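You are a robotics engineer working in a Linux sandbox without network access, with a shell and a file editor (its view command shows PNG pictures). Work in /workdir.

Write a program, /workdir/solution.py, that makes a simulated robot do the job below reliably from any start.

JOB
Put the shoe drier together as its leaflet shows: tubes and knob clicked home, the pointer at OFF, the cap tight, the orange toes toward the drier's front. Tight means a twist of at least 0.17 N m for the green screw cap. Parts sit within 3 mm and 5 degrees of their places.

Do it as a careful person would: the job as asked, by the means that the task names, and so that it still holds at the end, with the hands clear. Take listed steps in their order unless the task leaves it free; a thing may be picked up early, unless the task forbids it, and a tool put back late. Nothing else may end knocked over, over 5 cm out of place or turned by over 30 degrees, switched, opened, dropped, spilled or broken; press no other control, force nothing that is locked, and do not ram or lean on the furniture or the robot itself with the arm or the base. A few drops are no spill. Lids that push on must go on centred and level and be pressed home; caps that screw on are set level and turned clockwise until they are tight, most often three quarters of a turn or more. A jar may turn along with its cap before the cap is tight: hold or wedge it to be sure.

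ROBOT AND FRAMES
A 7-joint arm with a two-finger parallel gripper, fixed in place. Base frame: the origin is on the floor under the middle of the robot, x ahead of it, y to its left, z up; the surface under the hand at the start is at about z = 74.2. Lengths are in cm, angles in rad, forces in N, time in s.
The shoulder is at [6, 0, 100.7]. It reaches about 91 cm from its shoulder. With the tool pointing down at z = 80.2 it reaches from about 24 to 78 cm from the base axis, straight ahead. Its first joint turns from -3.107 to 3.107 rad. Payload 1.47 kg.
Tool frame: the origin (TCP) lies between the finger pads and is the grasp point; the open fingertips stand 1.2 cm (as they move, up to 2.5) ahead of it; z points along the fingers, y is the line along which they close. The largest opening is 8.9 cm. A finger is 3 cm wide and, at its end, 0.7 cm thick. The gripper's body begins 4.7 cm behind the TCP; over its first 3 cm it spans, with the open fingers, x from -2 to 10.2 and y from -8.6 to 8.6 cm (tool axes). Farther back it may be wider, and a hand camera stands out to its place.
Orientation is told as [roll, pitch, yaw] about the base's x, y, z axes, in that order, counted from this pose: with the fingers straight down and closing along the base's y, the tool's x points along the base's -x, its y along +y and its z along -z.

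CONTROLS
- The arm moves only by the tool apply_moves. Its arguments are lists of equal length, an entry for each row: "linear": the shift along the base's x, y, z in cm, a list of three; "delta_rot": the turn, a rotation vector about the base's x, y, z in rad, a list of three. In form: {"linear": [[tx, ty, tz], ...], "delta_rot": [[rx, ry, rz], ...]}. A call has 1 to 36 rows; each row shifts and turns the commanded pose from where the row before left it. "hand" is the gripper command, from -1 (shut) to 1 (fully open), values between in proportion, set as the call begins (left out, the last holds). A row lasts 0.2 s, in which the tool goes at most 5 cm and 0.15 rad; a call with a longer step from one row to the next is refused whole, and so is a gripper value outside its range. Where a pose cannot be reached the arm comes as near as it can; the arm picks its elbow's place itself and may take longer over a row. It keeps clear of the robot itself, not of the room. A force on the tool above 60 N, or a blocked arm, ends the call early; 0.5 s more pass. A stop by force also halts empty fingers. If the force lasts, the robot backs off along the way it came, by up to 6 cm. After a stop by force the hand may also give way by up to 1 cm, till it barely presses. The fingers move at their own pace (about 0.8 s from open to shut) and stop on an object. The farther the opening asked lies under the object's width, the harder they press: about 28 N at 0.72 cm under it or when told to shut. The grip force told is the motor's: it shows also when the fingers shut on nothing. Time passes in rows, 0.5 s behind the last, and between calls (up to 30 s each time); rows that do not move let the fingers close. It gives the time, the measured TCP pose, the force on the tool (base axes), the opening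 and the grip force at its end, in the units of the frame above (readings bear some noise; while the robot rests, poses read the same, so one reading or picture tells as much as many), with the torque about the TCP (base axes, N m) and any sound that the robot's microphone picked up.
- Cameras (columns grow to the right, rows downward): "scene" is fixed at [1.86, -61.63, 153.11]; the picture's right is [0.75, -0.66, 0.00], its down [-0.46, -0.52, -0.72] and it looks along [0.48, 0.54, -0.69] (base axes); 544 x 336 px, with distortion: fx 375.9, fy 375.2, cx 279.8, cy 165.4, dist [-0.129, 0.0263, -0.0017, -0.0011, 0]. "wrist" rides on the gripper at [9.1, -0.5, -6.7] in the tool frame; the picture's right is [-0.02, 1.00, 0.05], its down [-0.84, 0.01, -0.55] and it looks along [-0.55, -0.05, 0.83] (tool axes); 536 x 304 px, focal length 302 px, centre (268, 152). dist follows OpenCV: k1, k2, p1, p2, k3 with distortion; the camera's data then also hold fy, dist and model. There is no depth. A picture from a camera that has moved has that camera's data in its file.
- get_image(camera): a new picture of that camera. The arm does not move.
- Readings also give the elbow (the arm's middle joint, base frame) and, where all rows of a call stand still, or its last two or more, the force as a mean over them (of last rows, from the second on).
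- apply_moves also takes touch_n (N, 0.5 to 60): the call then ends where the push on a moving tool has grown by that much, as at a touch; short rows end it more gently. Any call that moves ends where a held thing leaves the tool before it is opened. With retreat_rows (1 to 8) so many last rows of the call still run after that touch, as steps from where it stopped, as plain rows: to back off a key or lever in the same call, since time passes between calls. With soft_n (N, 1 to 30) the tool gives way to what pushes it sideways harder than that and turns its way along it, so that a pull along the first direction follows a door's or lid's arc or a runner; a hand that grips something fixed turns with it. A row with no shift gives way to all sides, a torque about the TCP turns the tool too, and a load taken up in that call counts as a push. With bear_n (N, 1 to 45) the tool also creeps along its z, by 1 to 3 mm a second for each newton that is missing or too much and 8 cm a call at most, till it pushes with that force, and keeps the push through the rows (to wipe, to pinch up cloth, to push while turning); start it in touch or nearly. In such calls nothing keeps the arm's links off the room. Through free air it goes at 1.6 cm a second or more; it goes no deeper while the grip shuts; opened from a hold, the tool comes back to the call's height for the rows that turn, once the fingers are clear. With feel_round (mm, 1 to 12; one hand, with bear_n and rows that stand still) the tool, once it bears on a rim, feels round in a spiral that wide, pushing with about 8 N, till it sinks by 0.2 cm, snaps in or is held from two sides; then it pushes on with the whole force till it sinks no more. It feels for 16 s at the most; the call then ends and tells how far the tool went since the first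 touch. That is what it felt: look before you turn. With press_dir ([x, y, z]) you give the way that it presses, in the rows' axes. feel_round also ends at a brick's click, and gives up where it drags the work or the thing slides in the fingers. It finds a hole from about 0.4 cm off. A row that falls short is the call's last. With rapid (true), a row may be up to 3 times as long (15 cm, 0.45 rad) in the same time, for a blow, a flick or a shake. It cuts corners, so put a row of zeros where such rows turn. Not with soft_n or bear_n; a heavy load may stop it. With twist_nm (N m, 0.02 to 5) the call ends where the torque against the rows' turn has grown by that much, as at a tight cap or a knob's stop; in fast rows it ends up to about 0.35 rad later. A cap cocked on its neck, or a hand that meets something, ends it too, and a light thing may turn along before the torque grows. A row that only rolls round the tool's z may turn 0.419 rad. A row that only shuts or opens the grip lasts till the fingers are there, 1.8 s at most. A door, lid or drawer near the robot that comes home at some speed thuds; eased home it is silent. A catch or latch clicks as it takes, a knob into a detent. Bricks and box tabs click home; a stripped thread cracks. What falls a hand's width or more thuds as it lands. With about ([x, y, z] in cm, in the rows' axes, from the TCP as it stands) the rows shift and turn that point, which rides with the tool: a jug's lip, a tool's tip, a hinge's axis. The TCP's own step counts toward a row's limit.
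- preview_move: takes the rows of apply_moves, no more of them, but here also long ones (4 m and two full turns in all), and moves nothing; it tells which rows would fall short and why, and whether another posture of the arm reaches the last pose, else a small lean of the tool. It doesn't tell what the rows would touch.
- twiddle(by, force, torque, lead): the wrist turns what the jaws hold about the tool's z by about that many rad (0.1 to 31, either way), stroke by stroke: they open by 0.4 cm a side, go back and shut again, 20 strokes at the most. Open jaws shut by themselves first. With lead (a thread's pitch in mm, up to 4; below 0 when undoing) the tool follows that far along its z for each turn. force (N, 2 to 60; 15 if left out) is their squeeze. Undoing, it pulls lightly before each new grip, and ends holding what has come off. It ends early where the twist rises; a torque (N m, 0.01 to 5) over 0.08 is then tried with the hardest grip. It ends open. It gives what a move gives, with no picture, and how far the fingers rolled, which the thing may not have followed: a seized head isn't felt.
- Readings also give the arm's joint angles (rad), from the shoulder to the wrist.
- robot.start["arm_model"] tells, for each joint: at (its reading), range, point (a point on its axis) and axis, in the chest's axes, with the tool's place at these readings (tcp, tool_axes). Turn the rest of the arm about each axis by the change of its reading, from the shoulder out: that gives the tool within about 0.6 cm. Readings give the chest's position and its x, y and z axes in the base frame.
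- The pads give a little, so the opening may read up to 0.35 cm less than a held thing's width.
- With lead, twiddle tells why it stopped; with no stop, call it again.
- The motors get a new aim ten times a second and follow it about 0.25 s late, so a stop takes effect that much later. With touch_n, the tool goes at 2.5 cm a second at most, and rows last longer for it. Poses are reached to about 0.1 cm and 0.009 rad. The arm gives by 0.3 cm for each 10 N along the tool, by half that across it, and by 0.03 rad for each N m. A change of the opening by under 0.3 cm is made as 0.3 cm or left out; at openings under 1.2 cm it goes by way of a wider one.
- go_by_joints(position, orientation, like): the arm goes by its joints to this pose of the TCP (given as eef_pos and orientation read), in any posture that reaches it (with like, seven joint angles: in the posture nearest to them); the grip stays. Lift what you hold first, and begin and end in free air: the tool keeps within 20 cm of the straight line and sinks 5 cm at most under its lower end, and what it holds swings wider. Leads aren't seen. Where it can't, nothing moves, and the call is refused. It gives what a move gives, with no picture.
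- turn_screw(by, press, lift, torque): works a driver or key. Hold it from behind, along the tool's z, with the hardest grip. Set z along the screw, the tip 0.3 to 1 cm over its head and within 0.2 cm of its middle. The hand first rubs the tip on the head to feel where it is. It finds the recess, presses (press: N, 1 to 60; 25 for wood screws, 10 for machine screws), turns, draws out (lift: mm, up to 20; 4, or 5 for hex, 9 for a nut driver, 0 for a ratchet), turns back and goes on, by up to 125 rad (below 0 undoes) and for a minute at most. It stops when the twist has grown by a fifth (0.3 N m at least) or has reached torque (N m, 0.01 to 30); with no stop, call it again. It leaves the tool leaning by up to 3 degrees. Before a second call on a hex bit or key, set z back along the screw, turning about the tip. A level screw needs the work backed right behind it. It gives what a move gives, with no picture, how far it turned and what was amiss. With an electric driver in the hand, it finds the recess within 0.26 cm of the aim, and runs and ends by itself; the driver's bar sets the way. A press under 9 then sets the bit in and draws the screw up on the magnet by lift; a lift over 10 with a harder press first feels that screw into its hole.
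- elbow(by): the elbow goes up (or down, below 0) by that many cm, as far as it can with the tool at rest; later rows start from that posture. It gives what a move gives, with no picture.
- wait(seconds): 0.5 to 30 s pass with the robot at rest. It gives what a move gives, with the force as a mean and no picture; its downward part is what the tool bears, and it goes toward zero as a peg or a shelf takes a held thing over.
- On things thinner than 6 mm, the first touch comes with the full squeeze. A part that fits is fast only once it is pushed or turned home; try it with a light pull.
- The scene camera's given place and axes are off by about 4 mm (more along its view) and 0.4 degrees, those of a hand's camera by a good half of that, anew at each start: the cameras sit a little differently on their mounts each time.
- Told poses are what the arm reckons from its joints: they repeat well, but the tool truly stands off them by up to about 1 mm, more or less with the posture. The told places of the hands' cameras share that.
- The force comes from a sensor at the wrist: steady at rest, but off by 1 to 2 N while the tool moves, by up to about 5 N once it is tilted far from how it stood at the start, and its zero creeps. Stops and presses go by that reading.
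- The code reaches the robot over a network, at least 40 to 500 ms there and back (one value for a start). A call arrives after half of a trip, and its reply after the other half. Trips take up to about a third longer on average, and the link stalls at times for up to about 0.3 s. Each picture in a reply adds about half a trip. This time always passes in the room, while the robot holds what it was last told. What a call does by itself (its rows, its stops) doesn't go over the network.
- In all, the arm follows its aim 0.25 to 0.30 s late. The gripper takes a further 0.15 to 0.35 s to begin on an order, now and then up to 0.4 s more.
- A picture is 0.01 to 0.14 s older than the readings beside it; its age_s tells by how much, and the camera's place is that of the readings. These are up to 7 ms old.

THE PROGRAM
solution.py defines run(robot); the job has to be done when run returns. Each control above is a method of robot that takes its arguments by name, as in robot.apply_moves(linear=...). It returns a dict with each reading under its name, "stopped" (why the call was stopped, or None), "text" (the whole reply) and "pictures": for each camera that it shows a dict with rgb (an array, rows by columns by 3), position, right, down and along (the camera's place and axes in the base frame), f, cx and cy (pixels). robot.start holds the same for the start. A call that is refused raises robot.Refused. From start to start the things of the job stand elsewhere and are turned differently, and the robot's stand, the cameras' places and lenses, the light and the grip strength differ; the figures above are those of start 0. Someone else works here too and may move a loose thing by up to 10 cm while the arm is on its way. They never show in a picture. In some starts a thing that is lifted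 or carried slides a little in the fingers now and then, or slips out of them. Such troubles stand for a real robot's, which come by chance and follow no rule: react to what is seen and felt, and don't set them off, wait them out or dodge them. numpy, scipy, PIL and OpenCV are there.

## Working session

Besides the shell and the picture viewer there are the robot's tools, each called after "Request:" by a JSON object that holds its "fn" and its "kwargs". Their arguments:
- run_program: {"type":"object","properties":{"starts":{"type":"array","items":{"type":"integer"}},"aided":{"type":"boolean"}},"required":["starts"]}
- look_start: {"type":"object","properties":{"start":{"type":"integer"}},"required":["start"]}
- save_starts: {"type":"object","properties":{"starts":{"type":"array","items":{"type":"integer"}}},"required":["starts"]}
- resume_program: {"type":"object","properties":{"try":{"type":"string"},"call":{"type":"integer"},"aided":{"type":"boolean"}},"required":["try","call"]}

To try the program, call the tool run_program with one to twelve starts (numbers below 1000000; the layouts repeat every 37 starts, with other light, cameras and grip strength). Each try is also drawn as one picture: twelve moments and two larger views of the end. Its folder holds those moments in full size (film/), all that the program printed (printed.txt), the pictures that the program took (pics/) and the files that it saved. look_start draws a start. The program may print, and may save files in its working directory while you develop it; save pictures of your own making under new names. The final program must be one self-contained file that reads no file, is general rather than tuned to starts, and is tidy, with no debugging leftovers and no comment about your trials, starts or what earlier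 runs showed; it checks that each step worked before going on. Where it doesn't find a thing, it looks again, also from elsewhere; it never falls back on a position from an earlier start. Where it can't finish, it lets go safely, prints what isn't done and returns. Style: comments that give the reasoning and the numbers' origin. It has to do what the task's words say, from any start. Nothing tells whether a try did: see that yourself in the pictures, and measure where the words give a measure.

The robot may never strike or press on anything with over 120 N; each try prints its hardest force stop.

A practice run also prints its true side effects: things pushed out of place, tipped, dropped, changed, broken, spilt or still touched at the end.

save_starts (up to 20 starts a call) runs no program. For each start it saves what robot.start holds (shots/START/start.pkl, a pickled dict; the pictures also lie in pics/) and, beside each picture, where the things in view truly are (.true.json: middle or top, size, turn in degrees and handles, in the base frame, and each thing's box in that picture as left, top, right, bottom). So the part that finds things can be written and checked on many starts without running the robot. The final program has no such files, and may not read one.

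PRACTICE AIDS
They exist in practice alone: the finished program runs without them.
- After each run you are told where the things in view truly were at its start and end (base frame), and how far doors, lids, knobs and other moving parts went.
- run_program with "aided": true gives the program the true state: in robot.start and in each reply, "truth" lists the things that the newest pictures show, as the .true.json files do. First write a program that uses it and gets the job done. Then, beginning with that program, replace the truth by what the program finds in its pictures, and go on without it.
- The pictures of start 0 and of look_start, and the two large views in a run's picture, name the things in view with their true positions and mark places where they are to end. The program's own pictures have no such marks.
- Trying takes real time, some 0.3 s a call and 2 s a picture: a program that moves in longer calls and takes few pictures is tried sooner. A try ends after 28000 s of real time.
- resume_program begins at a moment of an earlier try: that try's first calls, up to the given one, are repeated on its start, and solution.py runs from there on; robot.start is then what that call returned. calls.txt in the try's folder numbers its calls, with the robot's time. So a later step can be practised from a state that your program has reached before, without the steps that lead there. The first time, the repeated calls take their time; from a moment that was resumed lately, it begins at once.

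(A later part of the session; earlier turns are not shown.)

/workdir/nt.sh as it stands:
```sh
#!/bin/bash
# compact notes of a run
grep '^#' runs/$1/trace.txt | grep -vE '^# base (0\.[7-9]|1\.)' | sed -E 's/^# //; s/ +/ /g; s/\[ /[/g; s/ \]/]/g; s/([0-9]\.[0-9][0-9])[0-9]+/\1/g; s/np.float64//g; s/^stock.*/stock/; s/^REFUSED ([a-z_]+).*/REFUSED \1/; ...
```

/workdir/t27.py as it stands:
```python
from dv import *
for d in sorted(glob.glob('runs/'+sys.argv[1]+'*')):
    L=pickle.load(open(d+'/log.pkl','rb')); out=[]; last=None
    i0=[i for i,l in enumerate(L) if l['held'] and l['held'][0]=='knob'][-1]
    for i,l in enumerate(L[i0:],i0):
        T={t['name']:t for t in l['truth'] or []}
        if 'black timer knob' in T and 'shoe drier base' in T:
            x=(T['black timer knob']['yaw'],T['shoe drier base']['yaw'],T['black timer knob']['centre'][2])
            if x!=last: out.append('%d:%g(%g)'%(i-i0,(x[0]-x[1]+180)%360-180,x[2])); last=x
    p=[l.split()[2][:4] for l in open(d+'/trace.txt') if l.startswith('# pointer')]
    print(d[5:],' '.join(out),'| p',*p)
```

Request:
{"fn": "run_program", "kwargs": {"starts": [24,25,26,27,28,29,30,31,32,33,35,36], "aided": true}}

```text
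start 24: the program ran to its end; ended at 1765 s after 1034 calls; force stops 0; side effects: none; picture: runs/014_start24/film.png
truly, at the start (base frame, cm): shoe drier base middle [39.9, 43.0, 78.1], turned -24.0 degrees; orange shoe nozzle middle [18.0, 34.9, 78.8], turned -166.0 degrees; blue glove nozzle middle [17.5, 58.0, 79.4], turned 156.0 degrees; orange shoe nozzle middle [69.1, 40.4, 78.8], turned -118.0 degrees; blue glove nozzle middle [77.6, 47.6, 78.6], turned -66.0 degrees; air filter middle [46.6, 15.9, 78.4], turned -39.0 degrees; cedar scent block middle [10.1, 39.1, 76.3], turned 167.0 degrees; long air tube middle [11.5, 70.6, 82.5], turned 156.0 degrees; short air tube middle [21.1, 66.4, 79.9], turned 156.0 degrees; long air tube middle [66.3, 23.8, 82.5], turned -39.0 degrees; short air tube middle [58.2, 30.3, 79.9], turned -39.0 degrees; green screw cap middle [12.3, 47.1, 77.9], turned -146.0 degrees; black timer knob middle [52.4, 8.4, 77.4], turned -29.0 degrees; packing insert middle [56.2, 19.5, 75.4], turned -39.0 degrees; packing insert middle [12.5, 59.7, 75.4], turned -24.0 degrees
truly, at the end (base frame, cm): shoe drier base middle [39.9, 43.1, 78.1], turned -24.0 degrees; orange shoe nozzle middle [18.0, 34.9, 78.8], turned -166.0 degrees; blue glove nozzle middle [29.8, 44.2, 90.1], turned 156.0 degrees; orange shoe nozzle middle [69.1, 40.4, 78.8], turned -118.0 degrees; blue glove nozzle middle [77.6, 47.6, 78.6], turned -66.0 degrees; air filter middle [41.6, 46.9, 79.6], turned -24.0 degrees; long air tube middle [46.9, 44.4, 85.5], turned -25.0 degrees; short air tube middle [47.3, 36.2, 82.9], turned 155.0 degrees; long air tube middle [36.3, 49.3, 85.5], turned 156.0 degrees; short air tube middle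 [29.8, 44.2, 82.9], turned -24.0 degrees; green screw cap middle [35.7, 41.3, 82.1], turned -42.0 degrees; black timer knob middle [41.2, 38.8, 81.6], turned -25.0 degrees; packing insert middle [12.5, 59.7, 75.4], turned -24.0 degrees
truly, parts that move: card box lid flap turns from 90 (shut) to 0 (open) degrees: 0 at the start, 0 to 0 on the way, 0 at the end; card box left lid wing turns from 90 (shut) to 0 (open) degrees: 0 at the start, 0 to 0 on the way, 0 at the end; card box left back ear turns from 90 (shut) to 0 (open) degrees: 0 at the start, 0 to 0 on the way, 0 at the end
filter: it is not seen in its seat
knob: the part slipped out of the fingers
blue nozzle: it is not to be seen
blue nozzle: it is not to be seen
blue nozzle: it is not to be seen
blue nozzle: it is not to be seen
blue nozzle: it is not to be seen
blue nozzle: it is not to be seen
blue nozzle: it is not to be seen
blue nozzle: it is not to be seen
Not done: blue nozzle, orange nozzle, orange nozzle

start 25: the program ran to its end; ended at 824 s after 446 calls; force stops 0; side effects: none; picture: runs/014_start25/film.png
truly, at the start (base frame, cm): shoe drier base middle [45.3, 40.4, 77.5], turned 151.0 degrees; orange shoe nozzle middle [19.3, 66.2, 79.1], turned -70.0 degrees; blue glove nozzle middle [22.8, 41.5, 77.9], turned 134.0 degrees; orange shoe nozzle middle [26.1, 28.3, 78.2], turned -180.0 degrees; blue glove nozzle middle [30.7, 17.2, 77.9], turned -62.0 degrees; air filter middle [47.5, 18.1, 77.8], turned 106.0 degrees; cedar scent block middle [2.5, 51.0, 75.6], turned -15.0 degrees; long air tube middle [29.2, 69.8, 82.0], turned 110.0 degrees; short air tube middle [32.8, 59.8, 79.3], turned 110.0 degrees; long air tube middle [68.5, 13.1, 82.0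], turned -74.0 degrees; short air tube middle [65.6, 23.4, 79.3], turned -74.0 degrees; green screw cap middle [12.5, 54.2, 77.3], turned 3.0 degrees; black timer knob middle [49.6, 6.0, 76.8], turned 125.0 degrees; packing insert middle [21.8, 61.5, 74.8], turned -70.0 degrees; packing insert middle [57.6, 15.5, 74.8], turned -74.0 degrees
truly, at the end (base frame, cm): shoe drier base middle [45.3, 40.4, 77.5], turned 151.0 degrees; orange shoe nozzle middle [49.1, 34.9, 95.3], turned 151.0 degrees; blue glove nozzle middle [55.5, 38.5, 89.7], turned -29.0 degrees; orange shoe nozzle middle [38.6, 40.7, 95.3], turned 151.0 degrees; blue glove nozzle middle [38.3, 47.9, 89.7], turned -28.0 degrees; air filter middle [43.2, 36.7, 79.1], turned 151.0 degrees; long air tube middle [38.0, 39.6, 85.0], turned 151.0 degrees; short air tube middle [38.3, 47.9, 82.3], turned -29.0 degrees; long air tube middle [48.5, 33.8, 85.0], turned 151.0 degrees; short air tube middle [55.4, 38.5, 82.3], turned 151.0 degrees; green screw cap middle [49.6, 41.9, 81.6], turned 91.0 degrees; black timer knob middle [44.2, 44.9, 81.1], turned 150.0 degrees
truly, parts that move: card box lid flap turns from 90 (shut) to 0 (open) degrees: 0 at the start, 0 to 0 on the way, 0 at the end; card box left lid wing turns from 90 (shut) to 0 (open) degrees: 0 at the start, 0 to 0 on the way, 0 at the end; card box left back ear turns from 90 (shut) to 0 (open) degrees: 0 at the start, 0 to 0 on the way, 0 at the end
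The shoe drier is put together.

start 26: the program ran to its end; ended at 681 s after 444 calls; force stops 0; side effects: none; picture: runs/014_start26/film.png
truly, at the start (base frame, cm): shoe drier base middle [52.2, 8.1, 78.2], turned -75.0 degrees; orange shoe nozzle middle [31.8, 2.8, 78.9], turned 60.0 degrees; blue glove nozzle middle [39.6, 2.2, 78.7], turned -169.0 degrees; orange shoe nozzle middle [66.5, -15.3, 78.9], turned -173.0 degrees; blue glove nozzle middle [75.9, -21.4, 78.7], turned 107.0 degrees; air filter middle [36.5, 38.3, 78.5], turned 96.0 degrees; cedar scent block middle [65.3, 15.3, 76.3], turned -146.0 degrees; long air tube middle [53.0, -30.3, 82.7], turned -87.0 degrees; short air tube middle [56.3, 29.8, 80.0], turned -82.0 degrees; long air tube middle [55.1, 40.3, 82.7], turned 96.0 degrees; short air tube middle [52.4, -19.7, 80.0], turned 92.0 degrees; green screw cap middle [35.2, -30.0, 78.0], turned -32.0 degrees; black timer knob middle [36.3, 28.9, 77.5], turned -83.0 degrees
truly, at the end (base frame, cm): shoe drier base middle [52.1, 8.1, 78.2], turned -75.0 degrees; orange shoe nozzle middle [56.5, 3.1, 95.9], turned -75.0 degrees; blue glove nozzle middle [46.5, 16.6, 90.4], turned -75.0 degrees; orange shoe nozzle middle [53.5, 14.6, 95.9], turned -75.0 degrees; blue glove nozzle middle [51.6, -2.2, 90.4], turned 105.0 degrees; air filter middle [56.2, 9.2, 79.8], turned -75.0 degrees; long air tube middle [54.7, 14.9, 85.7], turned 105.0 degrees; short air tube middle [51.6, -2.2, 83.0], turned -75.0 degrees; long air tube middle [57.8, 3.5, 85.7], turned -75.0 degrees; short air tube middle [46.5, 16.7, 83.0], turned 105.0 degrees; green screw cap middle [48.1, 10.2, 82.3], turned 167.0 degrees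; black timer knob middle [49.7, 4.2, 81.8], turned -75.0 degrees
truly, parts that move: card box lid flap turns from 90 (shut) to 0 (open) degrees: 0 at the start, 0 to 0 on the way, 0 at the end; card box left lid wing turns from 90 (shut) to 0 (open) degrees: 0 at the start, 0 to 0 on the way, 0 at the end; card box lid turns from 90 (shut) to 0 (open) degrees: 0 at the start, 0 to 0 on the way, 0 at the end; card box right lid wing turns from 90 (shut) to 0 (open) degrees: 0 at the start, 0 to 0 on the way, 0 at the end
The shoe drier is put together.

start 27: the program ran to its end; ended at 1945 s after 1026 calls; force stops 0; side effects: dry foot1 on the floor; picture: runs/014_start27/film.png
truly, at the start (base frame, cm): shoe drier base middle [43.9, -47.7, 77.5], turned -43.0 degrees; orange shoe nozzle middle [71.9, -3.1, 78.2], turned -34.0 degrees; blue glove nozzle middle [30.7, -38.0, 77.9], turned 135.0 degrees; orange shoe nozzle middle [47.2, -74.5, 78.2], turned -142.0 degrees; blue glove nozzle middle [35.4, -25.5, 77.9], turned 109.0 degrees; air filter middle [16.5, -45.8, 77.8], turned 55.0 degrees; cedar scent block middle [52.2, -8.6, 75.7], turned -153.0 degrees; long air tube middle [25.4, -64.0, 81.7], turned 53.0 degrees; short air tube middle [72.5, -26.9, 79.2], turned 62.0 degrees; long air tube middle [31.0, -55.8, 81.7], turned 55.0 degrees; short air tube middle [67.8, -35.6, 79.2], turned 64.0 degrees; green screw cap middle [51.4, -29.7, 77.3], turned -29.0 degrees; black timer knob middle [8.2, -54.2, 76.8], turned -179.0 degrees; packing insert middle [20.7, -54.7, 74.9], turned -125.0 degrees
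truly, at the end (base frame, cm): shoe drier base middle [43.9, -47.7, 77.5], turned -43.0 degrees; orange shoe nozzle middle [41.8, -41.9, 94.1], turned -43.0 degrees; blue glove nozzle middle [35.2, -43.7, 88.9], turned 136.0 degrees; orange shoe nozzle middle [18.8, 2.2, 5.3], turned -15.0 degrees; blue glove nozzle middle [48.5, -56.2, 88.9], turned 136.0 degrees; air filter middle [46.6, -44.9, 79.0], turned 137.0 degrees; long air tube middle [42.6, -41.0, 84.5], turned 137.0 degrees; short air tube middle [35.2, -43.6, 82.0], turned -43.0 degrees; long air tube middle [50.7, -48.7, 84.5], turned 137.0 degrees; short air tube middle [48.5, -56.2, 82.0], turned -43.0 degrees; green screw cap middle [39.6, -48.1, 81.3], turned 67.0 degrees; black timer knob middle [43.8, -52.0, 80.8], turned -44.0 degrees
truly, parts that move: card box left lid wing turns from 90 (shut) to 0 (open) degrees: 0 at the start, 0 to 0 on the way, 0 at the end; card box lid flap turns from 90 (shut) to 0 (open) degrees: 0 at the start, 0 to 0 on the way, 0 at the end
cedar: it is no longer where it was seen
orange nozzle: the part slipped out of the fingers
orange nozzle: from close by, it is not where it seemed to be
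orange nozzle: it is not to be seen
orange nozzle: from close by, it is not where it seemed to be
orange nozzle: it is not to be seen
orange nozzle: it is not to be seen
orange nozzle: from close by, it is not where it seemed to be
orange nozzle: it is not to be seen
Not done: orange nozzle

start 28: the program ran to its end; ended at 971 s after 545 calls; force stops 0; side effects: none; picture: runs/014_start28/film.png
truly, at the start (base frame, cm): shoe drier base middle [45.7, 36.7, 78.0], turned -46.0 degrees; orange shoe nozzle middle [11.3, 68.4, 78.7], turned 96.0 degrees; blue glove nozzle middle [30.3, 30.8, 78.4], turned -7.0 degrees; orange shoe nozzle middle [36.0, 22.9, 78.7], turned 30.0 degrees; blue glove nozzle middle [51.3, -3.1, 78.4], turned -2.0 degrees; air filter middle [54.4, 8.9, 78.3], turned 142.0 degrees; cedar scent block middle [16.7, 38.9, 76.1], turned -139.0 degrees; long air tube middle [28.4, 66.6, 82.5], turned 142.0 degrees; short air tube middle [66.2, 23.9, 79.8], turned 142.0 degrees; long air tube middle [36.7, 59.7, 82.5], turned 140.0 degrees; short air tube middle [74.6, 17.2, 79.8], turned 142.0 degrees; green screw cap middle [25.5, 46.0, 77.8], turned -74.0 degrees; black timer knob middle [62.0, 3.3, 77.2], turned 76.0 degrees; packing insert middle [26.2, 55.6, 75.2], turned -40.0 degrees
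truly, at the end (base frame, cm): shoe drier base middle [44.0, 36.4, 78.0], turned -56.0 degrees; orange shoe nozzle middle [49.9, 33.1, 96.0], turned -56.0 degrees; blue glove nozzle middle [35.7, 42.8, 90.3], turned 125.0 degrees; orange shoe nozzle middle [43.0, 43.1, 96.0], turned -56.0 degrees; blue glove nozzle middle [46.9, 26.4, 90.3], turned -56.0 degrees; air filter middle [47.5, 38.9, 79.6], turned 124.0 degrees; long air tube middle [51.0, 33.9, 85.6], turned -56.0 degrees; short air tube middle [35.7, 42.8, 82.9], turned 124.0 degrees; long air tube middle [44.1, 43.9, 85.6], turned 124.0 degrees; short air tube middle [46.9, 26.4, 82.9], turned -56.0 degrees; green screw cap middle [39.4, 37.1, 82.1], turned 163.0 degrees; black timer knob middle [42.9, 31.9, 81.6], turned -47.0 degrees
truly, parts that move: card box lid flap turns from 90 (shut) to 0 (open) degrees: 0 at the start, 0 to 0 on the way, 0 at the end; card box left lid wing turns from 90 (shut) to 0 (open) degrees: 0 at the start, 0 to 0 on the way, 0 at the end; card box left back ear turns from 90 (shut) to 0 (open) degrees: 0 at the start, 0 to 0 on the way, 0 at the end
knob: the part slipped out of the fingers
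cap: it is no longer where it was seen
Not done: the pointer at OFF

start 29: the program ran to its end; ended at 732 s after 465 calls; force stops 0; side effects: none; picture: runs/014_start29/film.png
truly, at the start (base frame, cm): shoe drier base middle [37.0, 44.5, 78.0], turned 176.0 degrees; orange shoe nozzle middle [5.9, 58.1, 79.6], turned -34.0 degrees; blue glove nozzle middle [26.2, 31.6, 78.5], turned -101.0 degrees; orange shoe nozzle middle [36.9, 9.0, 78.7], turned 178.0 degrees; blue glove nozzle middle [30.7, 27.2, 78.5], turned 23.0 degrees; air filter middle [41.4, 20.7, 78.3], turned 124.0 degrees; cedar scent block middle [7.1, 77.6, 76.2], turned -51.0 degrees; long air tube middle [62.3, 22.3, 82.4], turned -56.0 degrees; short air tube middle [20.2, 60.9, 79.8], turned 146.0 degrees; long air tube middle [56.5, 30.9, 82.4], turned 126.0 degrees; short air tube middle [11.6, 66.6, 79.8], turned -34.0 degrees; green screw cap middle [10.7, 43.5, 77.9], turned 55.0 degrees; black timer knob middle [46.1, 11.5, 77.3], turned 168.0 degrees; packing insert middle [51.5, 21.3, 75.4], turned -56.0 degrees
truly, at the end (base frame, cm): shoe drier base middle [37.0, 44.5, 78.0], turned 176.0 degrees; orange shoe nozzle middle [31.1, 42.1, 95.2], turned 176.0 degrees; blue glove nozzle middle [46.7, 47.0, 89.8], turned -3.0 degrees; orange shoe nozzle middle [42.6, 41.4, 95.2], turned 177.0 degrees; blue glove nozzle middle [27.8, 48.3, 89.8], turned 176.0 degrees; air filter middle [36.8, 40.4, 79.6], turned 176.0 degrees; long air tube middle [42.5, 40.1, 85.3], turned -4.0 degrees; short air tube middle [27.8, 48.2, 82.7], turned 176.0 degrees; long air tube middle [31.0, 40.8, 85.3], turned 176.0 degrees; short air tube middle [46.7,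 47.0, 82.7], turned 176.0 degrees; green screw cap middle [40.2, 47.6, 82.0], turned 152.0 degrees; black timer knob middle [34.3, 48.0, 81.5], turned 174.0 degrees
truly, parts that move: card box left lid wing turns from 90 (shut) to 0 (open) degrees: 0 at the start, 0 to 0 on the way, 0 at the end; card box left back ear turns from 90 (shut) to 0 (open) degrees: 0 at the start, 0 to 0 on the way, 0 at the end; card box lid flap turns from 90 (shut) to 0 (open) degrees: 0 at the start, 0 to 0 on the way, 0 at the end
The shoe drier is put together.

start 30: the program ran to its end; ended at 1031 s after 568 calls; force stops 0; side effects: none; picture: runs/014_start30/film.png
truly, at the start (base frame, cm): shoe drier base middle [53.6, 7.5, 77.1], turned -156.0 degrees; orange shoe nozzle middle [45.6, 50.7, 77.8], turned 77.0 degrees; blue glove nozzle middle [70.2, 39.0, 77.5], turned -104.0 degrees; orange shoe nozzle middle [35.2, -5.4, 77.8], turned -42.0 degrees; blue glove nozzle middle [67.4, -17.4, 77.5], turned -155.0 degrees; air filter middle [39.1, -19.8, 77.4], turned 94.0 degrees; cedar scent block middle [28.3, 38.0, 75.2], turned 112.0 degrees; long air tube middle [59.1, 28.4, 81.6], turned -94.0 degrees; short air tube middle [58.6, -29.2, 78.9], turned 95.0 degrees; long air tube middle [57.9, -18.6, 81.6], turned 94.0 degrees; short air tube middle [59.9, 39.0, 78.9], turned -95.0 degrees; green screw cap middle [38.6, 28.7, 76.9], turned 105.0 degrees; black timer knob middle [38.7, -29.5, 76.3], turned 88.0 degrees; packing insert middle [49.8, 34.4, 74.3], turned -94.0 degrees
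truly, at the end (base frame, cm): shoe drier base middle [53.6, 7.5, 77.1], turned -156.0 degrees; orange shoe nozzle middle [49.4, 2.3, 94.8], turned -156.0 degrees; blue glove nozzle middle [61.2, 14.4, 89.2], turned -156.0 degrees; orange shoe nozzle middle [60.2, 7.3, 94.8], turned -155.0 degrees; blue glove nozzle middle [43.4, 6.3, 89.2], turned 24.0 degrees; air filter middle [55.3, 3.6, 78.7], turned -155.0 degrees; long air tube middle [60.8, 6.1, 84.6], turned -156.0 degrees; short air tube middle [61.2, 14.5, 81.9], turned -156.0 degrees; long air tube middle [49.9, 1.2, 84.6], turned 24.0 degrees; short air tube middle [43.4, 6.4, 81.9], turned -156.0 degrees; green screw cap middle [55.0, 11.9, 81.2], turned -91.0 degrees; black timer knob middle [49.4, 9.3, 80.6], turned -156.0 degrees
truly, parts that move: card box lid flap turns from 90 (shut) to 0 (open) degrees: 0 at the start, 0 to 0 on the way, 0 at the end; card box left lid wing turns from 90 (shut) to 0 (open) degrees: 0 at the start, 0 to 0 on the way, 0 at the end; card box lid turns from 90 (shut) to 0 (open) degrees: 0 at the start, 0 to 0 on the way, 0 at the end
blue nozzle: the part slipped out of the fingers
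blue nozzle: the part slipped out of the fingers
The shoe drier is put together.

start 31: the program ran to its end; ended at 905 s after 461 calls; force stops 0; side effects: none; picture: runs/014_start31/film.png
truly, at the start (base frame, cm): shoe drier base middle [29.8, 55.3, 77.0], turned -40.0 degrees; orange shoe nozzle middle [-10.7, 70.8, 77.6], turned 179.0 degrees; blue glove nozzle middle [16.9, 48.0, 77.4], turned -129.0 degrees; orange shoe nozzle middle [40.6, 11.1, 77.6], turned -143.0 degrees; blue glove nozzle middle [40.0, 59.8, 77.4], turned -27.0 degrees; air filter middle [-1.8, 65.7, 77.3], turned 133.0 degrees; cedar scent block middle [30.9, 37.8, 75.3], turned 58.0 degrees; long air tube middle [55.4, 35.7, 81.0], turned 136.0 degrees; short air tube middle [10.4, 77.2, 78.6], turned -48.0 degrees; long air tube middle [16.9, 70.3, 81.0], turned -45.0 degrees; short air tube middle [48.6, 42.3, 78.6], turned 138.0 degrees; green screw cap middle [42.4, 25.7, 76.8], turned -113.0 degrees; black timer knob middle [5.0, 57.7, 76.4], turned 175.0 degrees; packing insert middle [7.3, 67.7, 74.6], turned -47.0 degrees
truly, at the end (base frame, cm): shoe drier base middle [29.8, 55.4, 77.0], turned -40.0 degrees; orange shoe nozzle middle [35.6, 54.0, 92.8], turned -40.0 degrees; blue glove nozzle middle [21.3, 58.8, 87.8], turned 140.0 degrees; orange shoe nozzle middle [27.4, 60.8, 92.8], turned -41.0 degrees; blue glove nozzle middle [34.6, 47.6, 87.8], turned -41.0 degrees; air filter middle [32.3, 58.3, 78.4], turned 140.0 degrees; long air tube middle [28.2, 61.7, 83.7], turned 140.0 degrees; short air tube middle [34.6, 47.6, 81.3], turned -40.0 degrees; long air tube middle [36.3, 54.8, 83.7], turned 140.0 degrees; short air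 tube middle [21.3, 58.8, 81.3], turned 140.0 degrees; green screw cap middle [25.8, 54.8, 80.6], turned 56.0 degrees; black timer knob middle [30.0, 51.3, 80.2], turned -40.0 degrees
truly, parts that move: card box lid flap turns from 90 (shut) to 0 (open) degrees: 0 at the start, 0 to 0 on the way, 0 at the end; card box left lid wing turns from 90 (shut) to 0 (open) degrees: 0 at the start, 0 to 0 on the way, 0 at the end; card box lid turns from 90 (shut) to 0 (open) degrees: 0 at the start, 0 to 0 on the way, 0 at the end; card box left back ear turns from 90 (shut) to 0 (open) degrees: 0 at the start, 0 to 0 on the way, 0 at the end
The shoe drier is put together.

start 32: the program ran to its end; ended at 745 s after 449 calls; force stops 0; side effects: none; picture: runs/014_start32/film.png
truly, at the start (base frame, cm): shoe drier base middle [47.5, 41.3, 77.7], turned -43.0 degrees; orange shoe nozzle middle [30.8, 30.3, 78.4], turned -16.0 degrees; blue glove nozzle middle [39.1, 22.4, 78.1], turned -31.0 degrees; orange shoe nozzle middle [57.2, 21.6, 79.2], turned -47.0 degrees; blue glove nozzle middle [69.7, 5.2, 78.1], turned -111.0 degrees; air filter middle [51.2, 16.0, 78.0], turned 133.0 degrees; cedar scent block middle [23.2, 35.1, 75.8], turned 165.0 degrees; long air tube middle [31.5, 65.0, 82.1], turned 132.0 degrees; short air tube middle [24.4, 72.9, 79.5], turned 130.0 degrees; long air tube middle [64.8, 28.9, 82.1], turned 133.0 degrees; short air tube middle [72.1, 21.2, 79.5], turned 133.0 degrees; green screw cap middle [19.8, 51.0, 77.5], turned 3.0 degrees; black timer knob middle [59.4, 10.1, 77.0], turned -28.0 degrees; packing insert middle [61.4, 18.3, 74.9], turned -47.0 degrees
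truly, at the end (base frame, cm): shoe drier base middle [47.4, 41.2, 77.7], turned -43.0 degrees; orange shoe nozzle middle [53.7, 39.3, 95.3], turned -43.0 degrees; blue glove nozzle middle [38.2, 45.6, 89.8], turned 137.0 degrees; orange shoe nozzle middle [45.1, 47.4, 95.3], turned -44.0 degrees; blue glove nozzle middle [52.4, 32.3, 89.8], turned 137.0 degrees; air filter middle [50.3, 44.3, 79.3], turned 137.0 degrees; long air tube middle [54.6, 40.2, 85.1], turned -43.0 degrees; short air tube middle [52.3, 32.2, 82.5], turned 137.0 degrees; long air tube middle [46.0, 48.4, 85.1], turned 137.0 degrees; short air tube middle [38.2, 45.6, 82.5], turned -43.0 degrees; green screw cap middle [42.9, 40.9, 81.7], turned 82.0 degrees; black timer knob middle [47.3, 36.7, 81.2], turned -43.0 degrees
truly, parts that move: card box left lid wing turns from 90 (shut) to 0 (open) degrees: 0 at the start, 0 to 0 on the way, 0 at the end; card box left back ear turns from 90 (shut) to 0 (open) degrees: 0 at the start, 0 to 0 on the way, 0 at the end; card box lid flap turns from 90 (shut) to 0 (open) degrees: 0 at the start, 0 to 0 on the way, 0 at the end
The shoe drier is put together.

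start 33: the program ran to its end; ended at 746 s after 446 calls; force stops 0; side effects: none; picture: runs/014_start33/film.png
truly, at the start (base frame, cm): shoe drier base middle [52.4, -10.4, 76.4], turned -43.0 degrees; orange shoe nozzle middle [73.2, 22.4, 77.1], turned -175.0 degrees; blue glove nozzle middle [32.3, -2.3, 76.8], turned -114.0 degrees; orange shoe nozzle middle [60.4, -28.0, 77.1], turned -117.0 degrees; blue glove nozzle middle [67.0, -39.2, 76.8], turned -16.0 degrees; air filter middle [32.5, -31.4, 76.7], turned 95.0 degrees; cedar scent block middle [67.3, 21.5, 74.8], turned -19.0 degrees; long air tube middle [49.7, -39.3, 80.4], turned 95.0 degrees; short air tube middle [48.9, -30.0, 78.0], turned -85.0 degrees; long air tube middle [57.9, 18.1, 80.4], turned -82.0 degrees; short air tube middle [56.4, 27.3, 78.0], turned 98.0 degrees; green screw cap middle [41.6, 16.7, 76.3], turned -62.0 degrees; black timer knob middle [35.7, -40.0, 75.8], turned 117.0 degrees; packing insert middle [40.8, -35.4, 74.1], turned -85.0 degrees; laundry detergent middle [28.2, -65.1, 87.5], turned 100.0 degrees
truly, at the end (base frame, cm): shoe drier base middle [52.3, -10.4, 76.4], turned -43.0 degrees; orange shoe nozzle middle [57.9, -12.1, 91.9], turned -43.0 degrees; blue glove nozzle middle [44.2, -6.6, 87.1], turned -44.0 degrees; orange shoe nozzle middle [50.3, -5.0, 91.9], turned -43.0 degrees; blue glove nozzle middle [56.7, -18.3, 87.1], turned -44.0 degrees; air filter middle [54.9, -7.7, 77.9], turned 137.0 degrees; long air tube middle [51.1, -4.2, 83.0], turned 137.0 degrees; short air tube middle [44.2, -6.6, 80.7], turned -43.0 degrees; long air tube middle [58.7, -11.3, 83.0], turned -43.0 degrees; short air tube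 middle [56.7, -18.3, 80.7], turned -43.0 degrees; green screw cap middle [48.4, -10.8, 80.0], turned -177.0 degrees; black timer knob middle [52.3, -14.4, 79.6], turned -43.0 degrees; shoe drier leaflet middle [78.0, -9.3, 86.4], turned -99.0 degrees
truly, parts that move: card box left lid wing turns from 90 (shut) to 0 (open) degrees: 0 at the start, 0 to 0 on the way, 0 at the end; card box left back ear turns from 90 (shut) to 0 (open) degrees: 0 at the start, 0 to 0 on the way, 0 at the end; card box lid flap turns from 90 (shut) to 0 (open) degrees: 0 at the start, 0 to 0 on the way, 0 at the end; card box lid turns from 90 (shut) to 0 (open) degrees: 0 at the start, 0 to 0 on the way, 0 at the end
The shoe drier is put together.

start 35: the program ran to its end; ended at 755 s after 439 calls; force stops 0; side effects: none; picture: runs/014_start35/film.png
truly, at the start (base frame, cm): shoe drier base middle [56.4, 4.3, 77.4], turned 51.0 degrees; orange shoe nozzle middle [45.8, 50.1, 78.0], turned -42.0 degrees; blue glove nozzle middle [64.7, 29.5, 77.8], turned 103.0 degrees; orange shoe nozzle middle [76.3, -22.1, 78.0], turned -153.0 degrees; blue glove nozzle middle [31.9, -4.4, 77.8], turned 58.0 degrees; air filter middle [43.5, -18.9, 77.6], turned 95.0 degrees; cedar scent block middle [61.4, 44.5, 75.5], turned 130.0 degrees; long air tube middle [55.0, 26.3, 81.7], turned -74.0 degrees; short air tube middle [52.2, 36.3, 79.1], turned -74.0 degrees; long air tube middle [61.7, -17.3, 81.7], turned 95.0 degrees; short air tube middle [62.6, -27.6, 79.1], turned 95.0 degrees; green screw cap middle [39.0, 20.9, 77.2], turned 148.0 degrees; black timer knob middle [45.2, -31.0, 76.7], turned 43.0 degrees; packing insert middle [52.7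, -23.3, 74.7], turned -85.0 degrees
truly, at the end (base frame, cm): shoe drier base middle [56.4, 4.3, 77.4], turned 51.0 degrees; orange shoe nozzle middle [50.5, 1.6, 94.6], turned 51.0 degrees; blue glove nozzle middle [52.9, -5.1, 89.2], turned 51.0 degrees; orange shoe nozzle middle [57.8, 10.6, 94.6], turned 51.0 degrees; blue glove nozzle middle [64.8, 9.8, 89.2], turned -129.0 degrees; air filter middle [53.2, 6.9, 78.9], turned -129.0 degrees; long air tube middle [56.8, 11.4, 84.6], turned 51.0 degrees; short air tube middle [64.7, 9.8, 82.0], turned -129.0 degrees; long air tube middle [49.5, 2.4, 84.6], turned 51.0 degrees; short air tube middle [52.8, -5.1, 82.0], turned 51.0 degrees; green screw cap middle [57.1, -0.1, 81.3], turned 157.0 degrees; black timer knob middle [60.8, 4.5, 80.8], turned 51.0 degrees
truly, parts that move: card box left lid wing turns from 90 (shut) to 0 (open) degrees: 0 at the start, 0 to 0 on the way, 0 at the end; card box left back ear turns from 90 (shut) to 0 (open) degrees: 0 at the start, 0 to 0 on the way, 0 at the end; card box lid turns from 90 (shut) to 0 (open) degrees: 0 at the start, 0 to 0 on the way, 0 at the end; card box lid flap turns from 90 (shut) to 0 (open) degrees: 0 at the start, 0 to 0 on the way, 0 at the end
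The shoe drier is put together.

start 36: the program ran to its end; ended at 767 s after 470 calls; force stops 0; side effects: none; picture: runs/014_start36/film.png
truly, at the start (base frame, cm): shoe drier base middle [47.5, 3.0, 77.4], turned 38.0 degrees; orange shoe nozzle middle [43.1, 36.4, 79.0], turned -98.0 degrees; blue glove nozzle middle [45.1, 47.1, 77.8], turned -60.0 degrees; orange shoe nozzle middle [30.1, -36.5, 78.1], turned 24.0 degrees; blue glove nozzle middle [69.8, -24.6, 77.8], turned -34.0 degrees; air filter middle [41.7, -19.6, 77.7], turned 94.0 degrees; cedar scent block middle [66.1, 29.2, 75.5], turned 161.0 degrees; long air tube middle [53.6, 34.9, 81.9], turned 82.0 degrees; short air tube middle [60.6, -18.2, 79.2], turned -85.0 degrees; long air tube middle [52.1, 24.2, 81.9], turned -99.0 degrees; short air tube middle [61.4, -28.9, 79.2], turned 94.0 degrees; green screw cap middle [33.4, 24.7, 77.2], turned 30.0 degrees; black timer knob middle [41.0, -31.0, 76.7], turned -26.0 degrees; packing insert middle [51.2, -24.3, 74.6], turned -86.0 degrees
truly, at the end (base frame, cm): shoe drier base middle [47.5, 3.0, 77.4], turned 38.0 degrees; orange shoe nozzle middle [50.4, 9.0, 95.3], turned 38.0 degrees; blue glove nozzle middle [41.7, -5.6, 89.7], turned -142.0 degrees; orange shoe nozzle middle [40.9, 1.7, 95.3], turned 37.0 degrees; blue glove nozzle middle [57.3, 6.5, 89.7], turned 37.0 degrees; air filter middle [44.9, 6.4, 79.0], turned -143.0 degrees; long air tube middle [40.1, 2.7, 85.0], turned 37.0 degrees; short air tube middle [41.7, -5.6, 82.3], turned -142.0 degrees; long air tube middle [49.6, 10.1, 85.0], turned -142.0 degrees; short air tube middle [57.3, 6.5, 82.3], turned -142.0 degrees; green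 screw cap middle [47.2, -1.6, 81.5], turned 114.0 degrees; black timer knob middle [52.1, 2.2, 81.0], turned 38.0 degrees
truly, parts that move: card box left lid wing turns from 90 (shut) to 0 (open) degrees: 0 at the start, 0 to 0 on the way, 0 at the end; card box left back ear turns from 90 (shut) to 0 (open) degrees: 0 at the start, 0 to 0 on the way, 0 at the end; card box lid flap turns from 90 (shut) to 0 (open) degrees: 0 at the start, 0 to 0 on the way, 0 at the end; card box lid turns from 90 (shut) to 0 (open) degrees: 0 at the start, 0 to 0 on the way, 0 at the end
knob: the part slipped out of the fingers
The shoe drier is put together.
```

```bash
cd /workdir && python3 t27.py 014; ./nt.sh 014_start28 | sed -n 3,9p | cut -c1-900; python3 st.py 014 | cut -c1-600
```

```text
014_start24 0:0(83.2) 1:-1(81.7) 3:-1(81.6) | p -0.0 -1.8
014_start25 0:-1(82.7) 1:-1(81.2) 3:-1(81.1) | p -1.1 -0.6
014_start26 0:4(83.5) 1:4(81.9) 3:0(81.9) 4:0(81.8) | p 4.19 -0.0 -0.1
014_start27 0:-1(82.4) 1:-1(81) 3:-1(80.8) | p -0.5 -0.7
014_start28 0:-77(83.3) 1:-77(81.7) 3:4(81.7) 4:1(81.7) 5:8(81.6) 50:9(81.6) | p -77. 3.98 0.38 7.98
014_start29 0:0(83.1) 1:1(81.6) 3:-2(81.5) | p -0.1 -3.3
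014_start30 0:0(82.3) 1:0(80.7) 3:0(80.6) | p -0.0 0.14
014_start31 0:1(81.7) 1:1(80.3) 3:0(80.3) 4:0(80.2) | p 1.56 -0.0 -0.7
014_start32 0:0(82.9) 1:0(81.3) 3:0(81.2) | p 0.64 -0.6
014_start33 0:1(81.1) 1:1(79.7) 4:0(79.6) | p 2.24 0.09 -0.1
014_start35 0:3(82.5) 1:4(80.9) 3:1(80.9) 4:0(80.8) | p 3.28 -0.8 -0.0
014_start36 0:-1(82.7) 1:0(81.1) 3:0(81) | p -1.4 0.41
PLAN filter True 1.32 .00 .00|refit filter .87 [.14 -.01 .]|grip .20|touch -.02|held [.90 .93] [-.02 .01] -.01|sink -.02 [.09 -.00]|in seat .97 [-.02 .07 .05]
PLAN knob True 2.04 .00 .00|refit knob .93 [.08 -.04 .]|grip .03|touch .06|held [.98 .98] [.01 .02] -.00|sink .07 [.11 .06]|in seat 1.00 [-.08 .05 -.00]|pointer -77.45|grip -.16|base .49 179 [.20 .29] -.01|pointer 3.98|grip -.06|pointer .38|top .08|pressed [-5. -3. 38.] ['snap']|TROUBLE the part slipped out of the fingers|base .33 651 [-.07 -.31] -.00|in seat 1.00 [-.00 .00 -.21]|top .00|scores [.90 .88 .85 .85 .94 .93 .94 .92 .94]|stock|top -.04|pressed [-. -. 1.] ['snap']|pointer 7.98
PLAN cap True .04 .00 .00|refit cap .02 [.12 .02 .]|TROUBLE it is no longer where it was seen|in seat .37 [-.04 -.00 .31]|scores [.89 .89 .85 .85 .94 .93 .93 .92 .95]|stock
PLAN cap True .03 .00 .00|refit cap .96 [.00 .10 .]|grip .05|touch .01|held [.92 .93] [.06 .03] -.00|sink .04 [.09 -.12]|in seat .98 [-.07 .05 .07]|grip -.04|grip -.00|grip -.00|twists [.07 .11 .13 .08 .13 .12 .13 .16 .17 .17 .18 .19 .2 .21 .21 .21 .22 .23 .23 .23 .24 .23 .23 .21 .42 .61]|top -.02
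PLAN short tube True .36 .00 .00|refit short tube .83 [-.02 .02 .]|grip .01|touch -.03|held [.95 .83] [-.02 .00] -.00|sink .03 [.06 .04]|in seat .88 [.01 .00 -.27]|top .09|pressed [-1. -2. 9.] ['snap']
PLAN short tube True .97 .52 -7.50|refit short tube .77 [-.10 .08 -.]|grip .01|touch -.04|held [.97 .97] [-.16 .03] -.01|sink .01 [.02 -.04]|in seat .98 [.02 . -.09]|top .09|pressed [-3. -1. 10.] ['snap']
PLAN long tube True .28 .00 .00|refit long tube .85 [-.07 .13 -.]|grip .01|touch -.00|held [.94 .97] [-.16 -.01] -.00|sink .04 [.05 .01]|in seat .95 [.00 .00 -.25]|top .09|pressed [-2. -3. 12.] ['snap']
start24 fil:held0.63,0.08,0.02 fil:seat0.35 T! p-0.1 T! p-1.8 tw30:[0.32 0.31 0.51] top0.06 blu:grip0.48 T! blu:seat0.00 T! blu:seat0.00 T! blu:seat0.00 T! blu:seat0.00 T! blu:seat0.00 T! blu:seat0.00 T! blu:seat0.00 T! cpu389
start25 ced:sinks2 fil:sinks4 p-1.1 p-0.7 tw24:[0.28 0.41 0.77] top0.07 blu:grip0.46 blu:grip0.46 cpu50
start26 fil:sinks5 p4.2 p-0.0 p-0.1 tw19:[0.17 0.37 0.66] top0.02 sho:sinks2 blu:grip0.50 blu:grip0.61 ora:sinks2 ora:seat0.61 cpu39
start27 ced:refit0.04/0.1 T! fil:slid0.5 p-0.6 p-0.7 cap:slid-0.5 tw22:[0.25 0.26 0.51] top0.08 lon:sinks2 blu:grip0.62 ora:stage c7.0 l38 T! ora:seat0.00 T! ora:seat0.00 T! REF ora:seat0.00 T! ora:seat0.00 T! ora:seat-0.00 T! REF ora:seat-0.00 T! ora:seat0.00 T! cpu653
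start28 p-77.5 kno:base0.49 p4.0 p0.4 T! kno:base0.34 p8.0 cap:refit0.02/0.1 T! cap:seat0.38 tw26:[0.21 0.42 0.61] top-0.02 blu:grip0.48 blu:grip0.48 ora:held0.99,-0.11,-0.07 cpu73 ora:sinks2
start29 ced:stage c2.6 l-15 fil:slid0.9 fil:sinks2 p-0.2 p-3.4 tw26:[0.37 0.38 0.5 ] top0.08 cap:sinks2 sho:sinks2 lon:sinks2 blu:grip0.48 blu:slid1.2 blu:grip0.48 ora:held0.91,0.28,0.04 ora:seat0.59 ora:seat0.65 cpu53
start30 fil:seat0.59 fil:sinks2 p-0.0 p0.1 tw20:[0.18 0.19 0.55] top0.04 blu:grip0.47 T! blu:seat0.00 blu:grip0.57 T! blu:seat0.00 blu:stage c3.7 l75 blu:grip0.63 blu:grip0.47 ora:held1.00,-0.35,-0.10 ora:seat0.59 cpu62
start31 fil:sinks2 p1.6 p-0.0 p-0.7 tw22:[0.16 0.4  0.45] top-0.03 sho:sinks2 sho:plan c4.1 l22 blu:plan c5.3 l-22 cpu69
start32 fil:seat0.63 fil:sinks3 p0.6 p-0.6 tw20:[0.17 0.17 0.67] top0.06 blu:grip0.47 ora:sinks2 cpu48
start33 ced:held0.95,-0.06,-0.05 fil:held0.69,-0.05,-0.02 p2.2 p0.1 p-0.1 kno:sinks2 tw17:[0.15 0.32 0.74] top-0.01 lon:sinks3 blu:grip0.45 blu:sinks2 cpu42 ora:sinks2
start35 fil:sinks2 p3.3 p-0.8 p-0.1 tw21:[0.2  0.25 0.56] top0.15 blu:grip0.46 blu:grip0.63 ora:seat0.64 cpu65
start36 fil:seat0.65 fil:sinks2 p-1.4 T! p0.4 tw19:[0.14 0.14 0.54] top0.10 sho:sinks2 blu:grip0.61 blu:grip0.58 ora:held0.81,0.27,0.03 ora:held0.96,-0.32,-0.07 ora:seat0.63 ora:seat0.65 cpu64
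```

```bash
cd /workdir && tr_() { sed -E 's/ ez=[0-9.]+//; s/ j7=[-0-9.]+//; s/ F=\[[^]]*\]//; s/apply //; s/ t=[0-9.]+//' | cut -c1-200; }; for s in 28 24 36; do grep -B11 -A3 -m1 '^# pressed' runs/014_start$s/trace.txt | tr_; echo; done; grep -A9 'pointer -77' runs/014_start28/trace.txt | tr_
```

```text
  134 {} p=[45.07, 33.0, 85.17] o=[0.002, -0.004, 0.922] mF=[-0.54, -0.91, 7.34] T=[-0.01, 0.19, 0.02] w=1.8  
  135 {} p=[45.07, 33.02, 85.15] o=[0.001, -0.002, 0.923] mF=[-1.91, -1.92, 11.03] T=[-0.02, 0.29, 0.02] w=1.8  
  136 {} p=[45.05, 33.08, 85.12] o=[0.003, -0.002, 0.923] mF=[-3.14, -2.0, 14.41] T=[-0.04, 0.39, 0.0] w=1.84  
  137 {} p=[44.95, 33.21, 85.05] o=[0.007, -0.002, 0.923] mF=[-4.97, -1.86, 18.51] T=[-0.08, 0.51, -0.01] w=1.88  
  138 {} p=[44.88, 33.27, 85.0] o=[0.007, -0.004, 0.925] mF=[-6.41, -1.31, 20.81] T=[-0.09, 0.55, -0.03] w=1.92  
  139 {} p=[44.9, 33.27, 85.04] o=[0.005, -0.009, 0.928] mF=[-6.95, -2.55, 25.51] T=[-0.19, 0.59, -0.05] w=1.68  
  140 {} p=[44.89, 33.27, 85.04] o=[0.002, -0.011, 0.928] mF=[-6.86, -3.17, 29.27] T=[-0.22, 0.63, -0.05] w=1.68  
  141 {} p=[44.87, 33.28, 85.03] o=[0.0, -0.011, 0.928] mF=[-6.59, -3.31, 32.46] T=[-0.27, 0.65, -0.02] w=1.73  
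  142 {} p=[44.87, 33.29, 85.02] o=[0.0, -0.011, 0.928] mF=[-7.61, -4.33, 35.96] T=[-0.33, 0.7, -0.03] w=1.76  
  143 {} p=[44.85, 33.29, 85.01] o=[-0.002, -0.012, 0.929] mF=[-7.46, -4.0, 39.98] T=[-0.38, 0.72, -0.04] w=1.8  
  144 {} p=[45.02, 33.14, 84.14] o=[-0.009, -0.016, 0.925] mF=[-4.79, -2.89, 37.49] T=[-0.84, -0.24, 0.15] w=2.88  ['heard: snap']
# pressed [-5. -3. 38.] ['snap']
  145 {} p=[44.83, 33.21, 83.52] o=[-0.005, -0.016, 0.926] mF=None T=[0.03, 0.03, 0.0] w=2.48 stopped in row 1: the held thing left the tool; the commanded pose is now the measured one 
# TROUBLE the part slipped out of the fingers
  146 go_by {} p=[44.86, 33.23, 95.58] o=[-0.005, -0.012, 0.926] mF=None T=[0.03, 0.02, 0.0] w=1.8  

  219 {'touch_n': 3} p=[41.42, 38.72, 85.21] o=[0.002, -0.002, -3.056] mF=None T=[0.04, 0.04, 0.01] w=1.73 stopped in row 9: the force on the tool changed by as much as was asked; the commanded pose n
# top 0.191
  220 {} p=[41.43, 38.74, 85.2] o=[-0.002, 0.002, -3.058] mF=[0.24, -0.55, 4.43] T=[0.01, 0.04, 0.0] w=1.73  
  221 {} p=[41.43, 38.74, 85.2] o=[-0.003, 0.002, -3.056] mF=[-1.32, -0.92, 8.11] T=[-0.05, 0.11, 0.0] w=1.73  
  222 {} p=[41.43, 38.74, 85.19] o=[-0.003, 0.002, -3.056] mF=[-2.54, -2.18, 11.7] T=[-0.09, 0.17, 0.01] w=1.73  
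  223 {} p=[41.44, 38.76, 85.19] o=[-0.002, 0.002, -3.056] mF=[-4.31, -3.92, 16.61] T=[-0.18, 0.25, 0.01] w=1.76  
  224 {} p=[41.43, 38.76, 85.18] o=[-0.003, 0.004, -3.058] mF=[-4.09, -4.36, 19.62] T=[-0.22, 0.26, 0.01] w=1.79  
  225 {} p=[41.42, 38.76, 85.17] o=[-0.005, 0.005, -3.058] mF=[-4.13, -4.99, 23.88] T=[-0.27, 0.24, 0.01] w=1.79  
  226 {} p=[41.42, 38.76, 85.17] o=[-0.005, 0.005, -3.056] mF=[-5.48, -5.08, 27.1] T=[-0.26, 0.3, 0.01] w=1.84  
  227 {} p=[41.42, 38.76, 85.16] o=[-0.007, 0.007, -3.056] mF=[-5.66, -5.74, 31.29] T=[-0.3, 0.33, 0.01] w=1.89  
  228 {} p=[41.37, 38.7, 85.09] o=[-0.009, 0.012, -3.06] mF=[-4.8, -5.77, 32.65] T=[-0.33, 0.43, 0.04] w=1.68  ['heard: snap']
# pressed [-5. -6. 32.] ['snap']
  229 {} p=[41.23, 38.47, 85.07] o=[-0.003, 0.0, -3.06] mF=None T=[-0.01, -0.02, 0.01] w=1.79 stopped in row 5: the held thing left the tool; the commanded pose is now the measured one 
# TROUBLE the part slipped out of the fingers
  230 go_by {} p=[41.18, 38.48, 97.03] o=[-0.005, 0.0, -3.06] mF=None T=[-0.02, 0.0, 0.0] w=1.84  

# pointer -1.422
  118 go_by {} p=[51.97, 2.26, 85.58] o=[-0.004, 0.005, -0.391] mF=None T=[0.02, -0.03, 0.0] w=4.3  
  119 {'hand': -0.58993529374087} p=[52.02, 2.26, 85.58] o=[0.004, 0.0, -0.391] mF=[-0.09, -0.11, 0.19] T=[0.0, -0.01, 0.0] w=1.85  
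  120 {'touch_n': 3} p=[52.02, 2.23, 84.61] o=[0.0, 0.002, -0.391] mF=None T=[0.03, -0.02, 0.0] w=1.85 stopped in row 9: the force on the tool changed by as much as was asked; the commanded pose now l
# top 0.217
  121 {} p=[52.05, 2.24, 84.6] o=[0.002, 0.0, -0.391] mF=[-1.43, -0.35, 4.05] T=[0.02, 0.03, 0.0] w=1.85  
  122 {} p=[52.04, 2.23, 84.59] o=[0.002, 0.0, -0.391] mF=[-3.35, 0.22, 9.52] T=[0.04, 0.1, 0.0] w=1.85  
  123 {} p=[52.04, 2.24, 84.59] o=[0.002, 0.0, -0.391] mF=[-5.18, 0.19, 13.42] T=[0.0, 0.17, 0.01] w=1.85  
  124 {} p=[52.05, 2.26, 84.57] o=[0.002, -0.002, -0.393] mF=[-6.93, -0.92, 18.68] T=[-0.02, 0.23, 0.0] w=1.89  
  125 {} p=[52.05, 2.28, 84.57] o=[-0.004, -0.005, -0.391] mF=[-7.38, -0.45, 22.01] T=[0.02, 0.2, 0.0] w=1.93  
  126 {} p=[52.03, 2.27, 84.41] o=[-0.002, -0.007, -0.391] mF=[-6.85, 0.31, 24.15] T=[-0.04, 0.22, -0.02] w=2.2  ['heard: snap']
# pressed [-7.  0. 24.] ['snap']
  127 {} p=[51.86, 2.22, 85.03] o=[-0.003, 0.0, -0.391] mF=None T=[0.0, -0.03, 0.0] w=1.85 stopped in row 5: the held thing left the tool; the commanded pose is now the measured one 
# TROUBLE the part slipped out of the fingers
  128 go_by {} p=[51.89, 2.24, 97.09] o=[-0.003, -0.003, -0.391] mF=None T=[0.02, -0.03, 0.01] w=1.85  

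# pointer -77.456
  112 {'hand': -0.020714517606380323} p=[45.36, 32.19, 86.38] o=[-0.003, 0.011, -0.049] mF=[0.02, -0.28, -0.23] T=[0.06, 0.01, 0.0] w=4.32  
  113 {} p=[45.23, 32.17, 86.26] o=[-0.003, 0.011, -0.049] mF=None T=[0.05, 0.05, 0.0] w=4.32  ['out of reach, approached as far as the arm can: row 1 (row 1: joint 7 at its end (1 is at the shoulder)
  114 {'touch_n': 6} p=[44.7, 32.37, 84.53] o=[-0.01, 0.011, -0.04] mF=None T=[0.05, 0.03, 0.01] w=4.32  
  115 {'hand': -1.0} p=[44.75, 32.28, 84.63] o=[-0.021, 0.009, -0.038] mF=[-0.02, -2.24, 0.6] T=[-0.04, 0.03, -0.02] w=3.19  
# grip -0.168
  116 {} p=[44.79, 32.33, 84.62] o=[-0.024, 0.018, 1.313] mF=None T=[0.02, -0.04, -0.02] w=3.19  
  117 {'hand': -0.020714517606380323} p=[44.69, 32.41, 84.52] o=[-0.014, 0.011, 1.321] mF=[0.78, -0.9, 0.34] T=[0.06, 0.03, 0.01] w=4.39  
  118 {} p=[44.67, 32.32, 87.47] o=[-0.014, 0.011, 1.321] mF=None T=[0.03, 0.03, -0.01] w=4.39  
  119 look[37]
```

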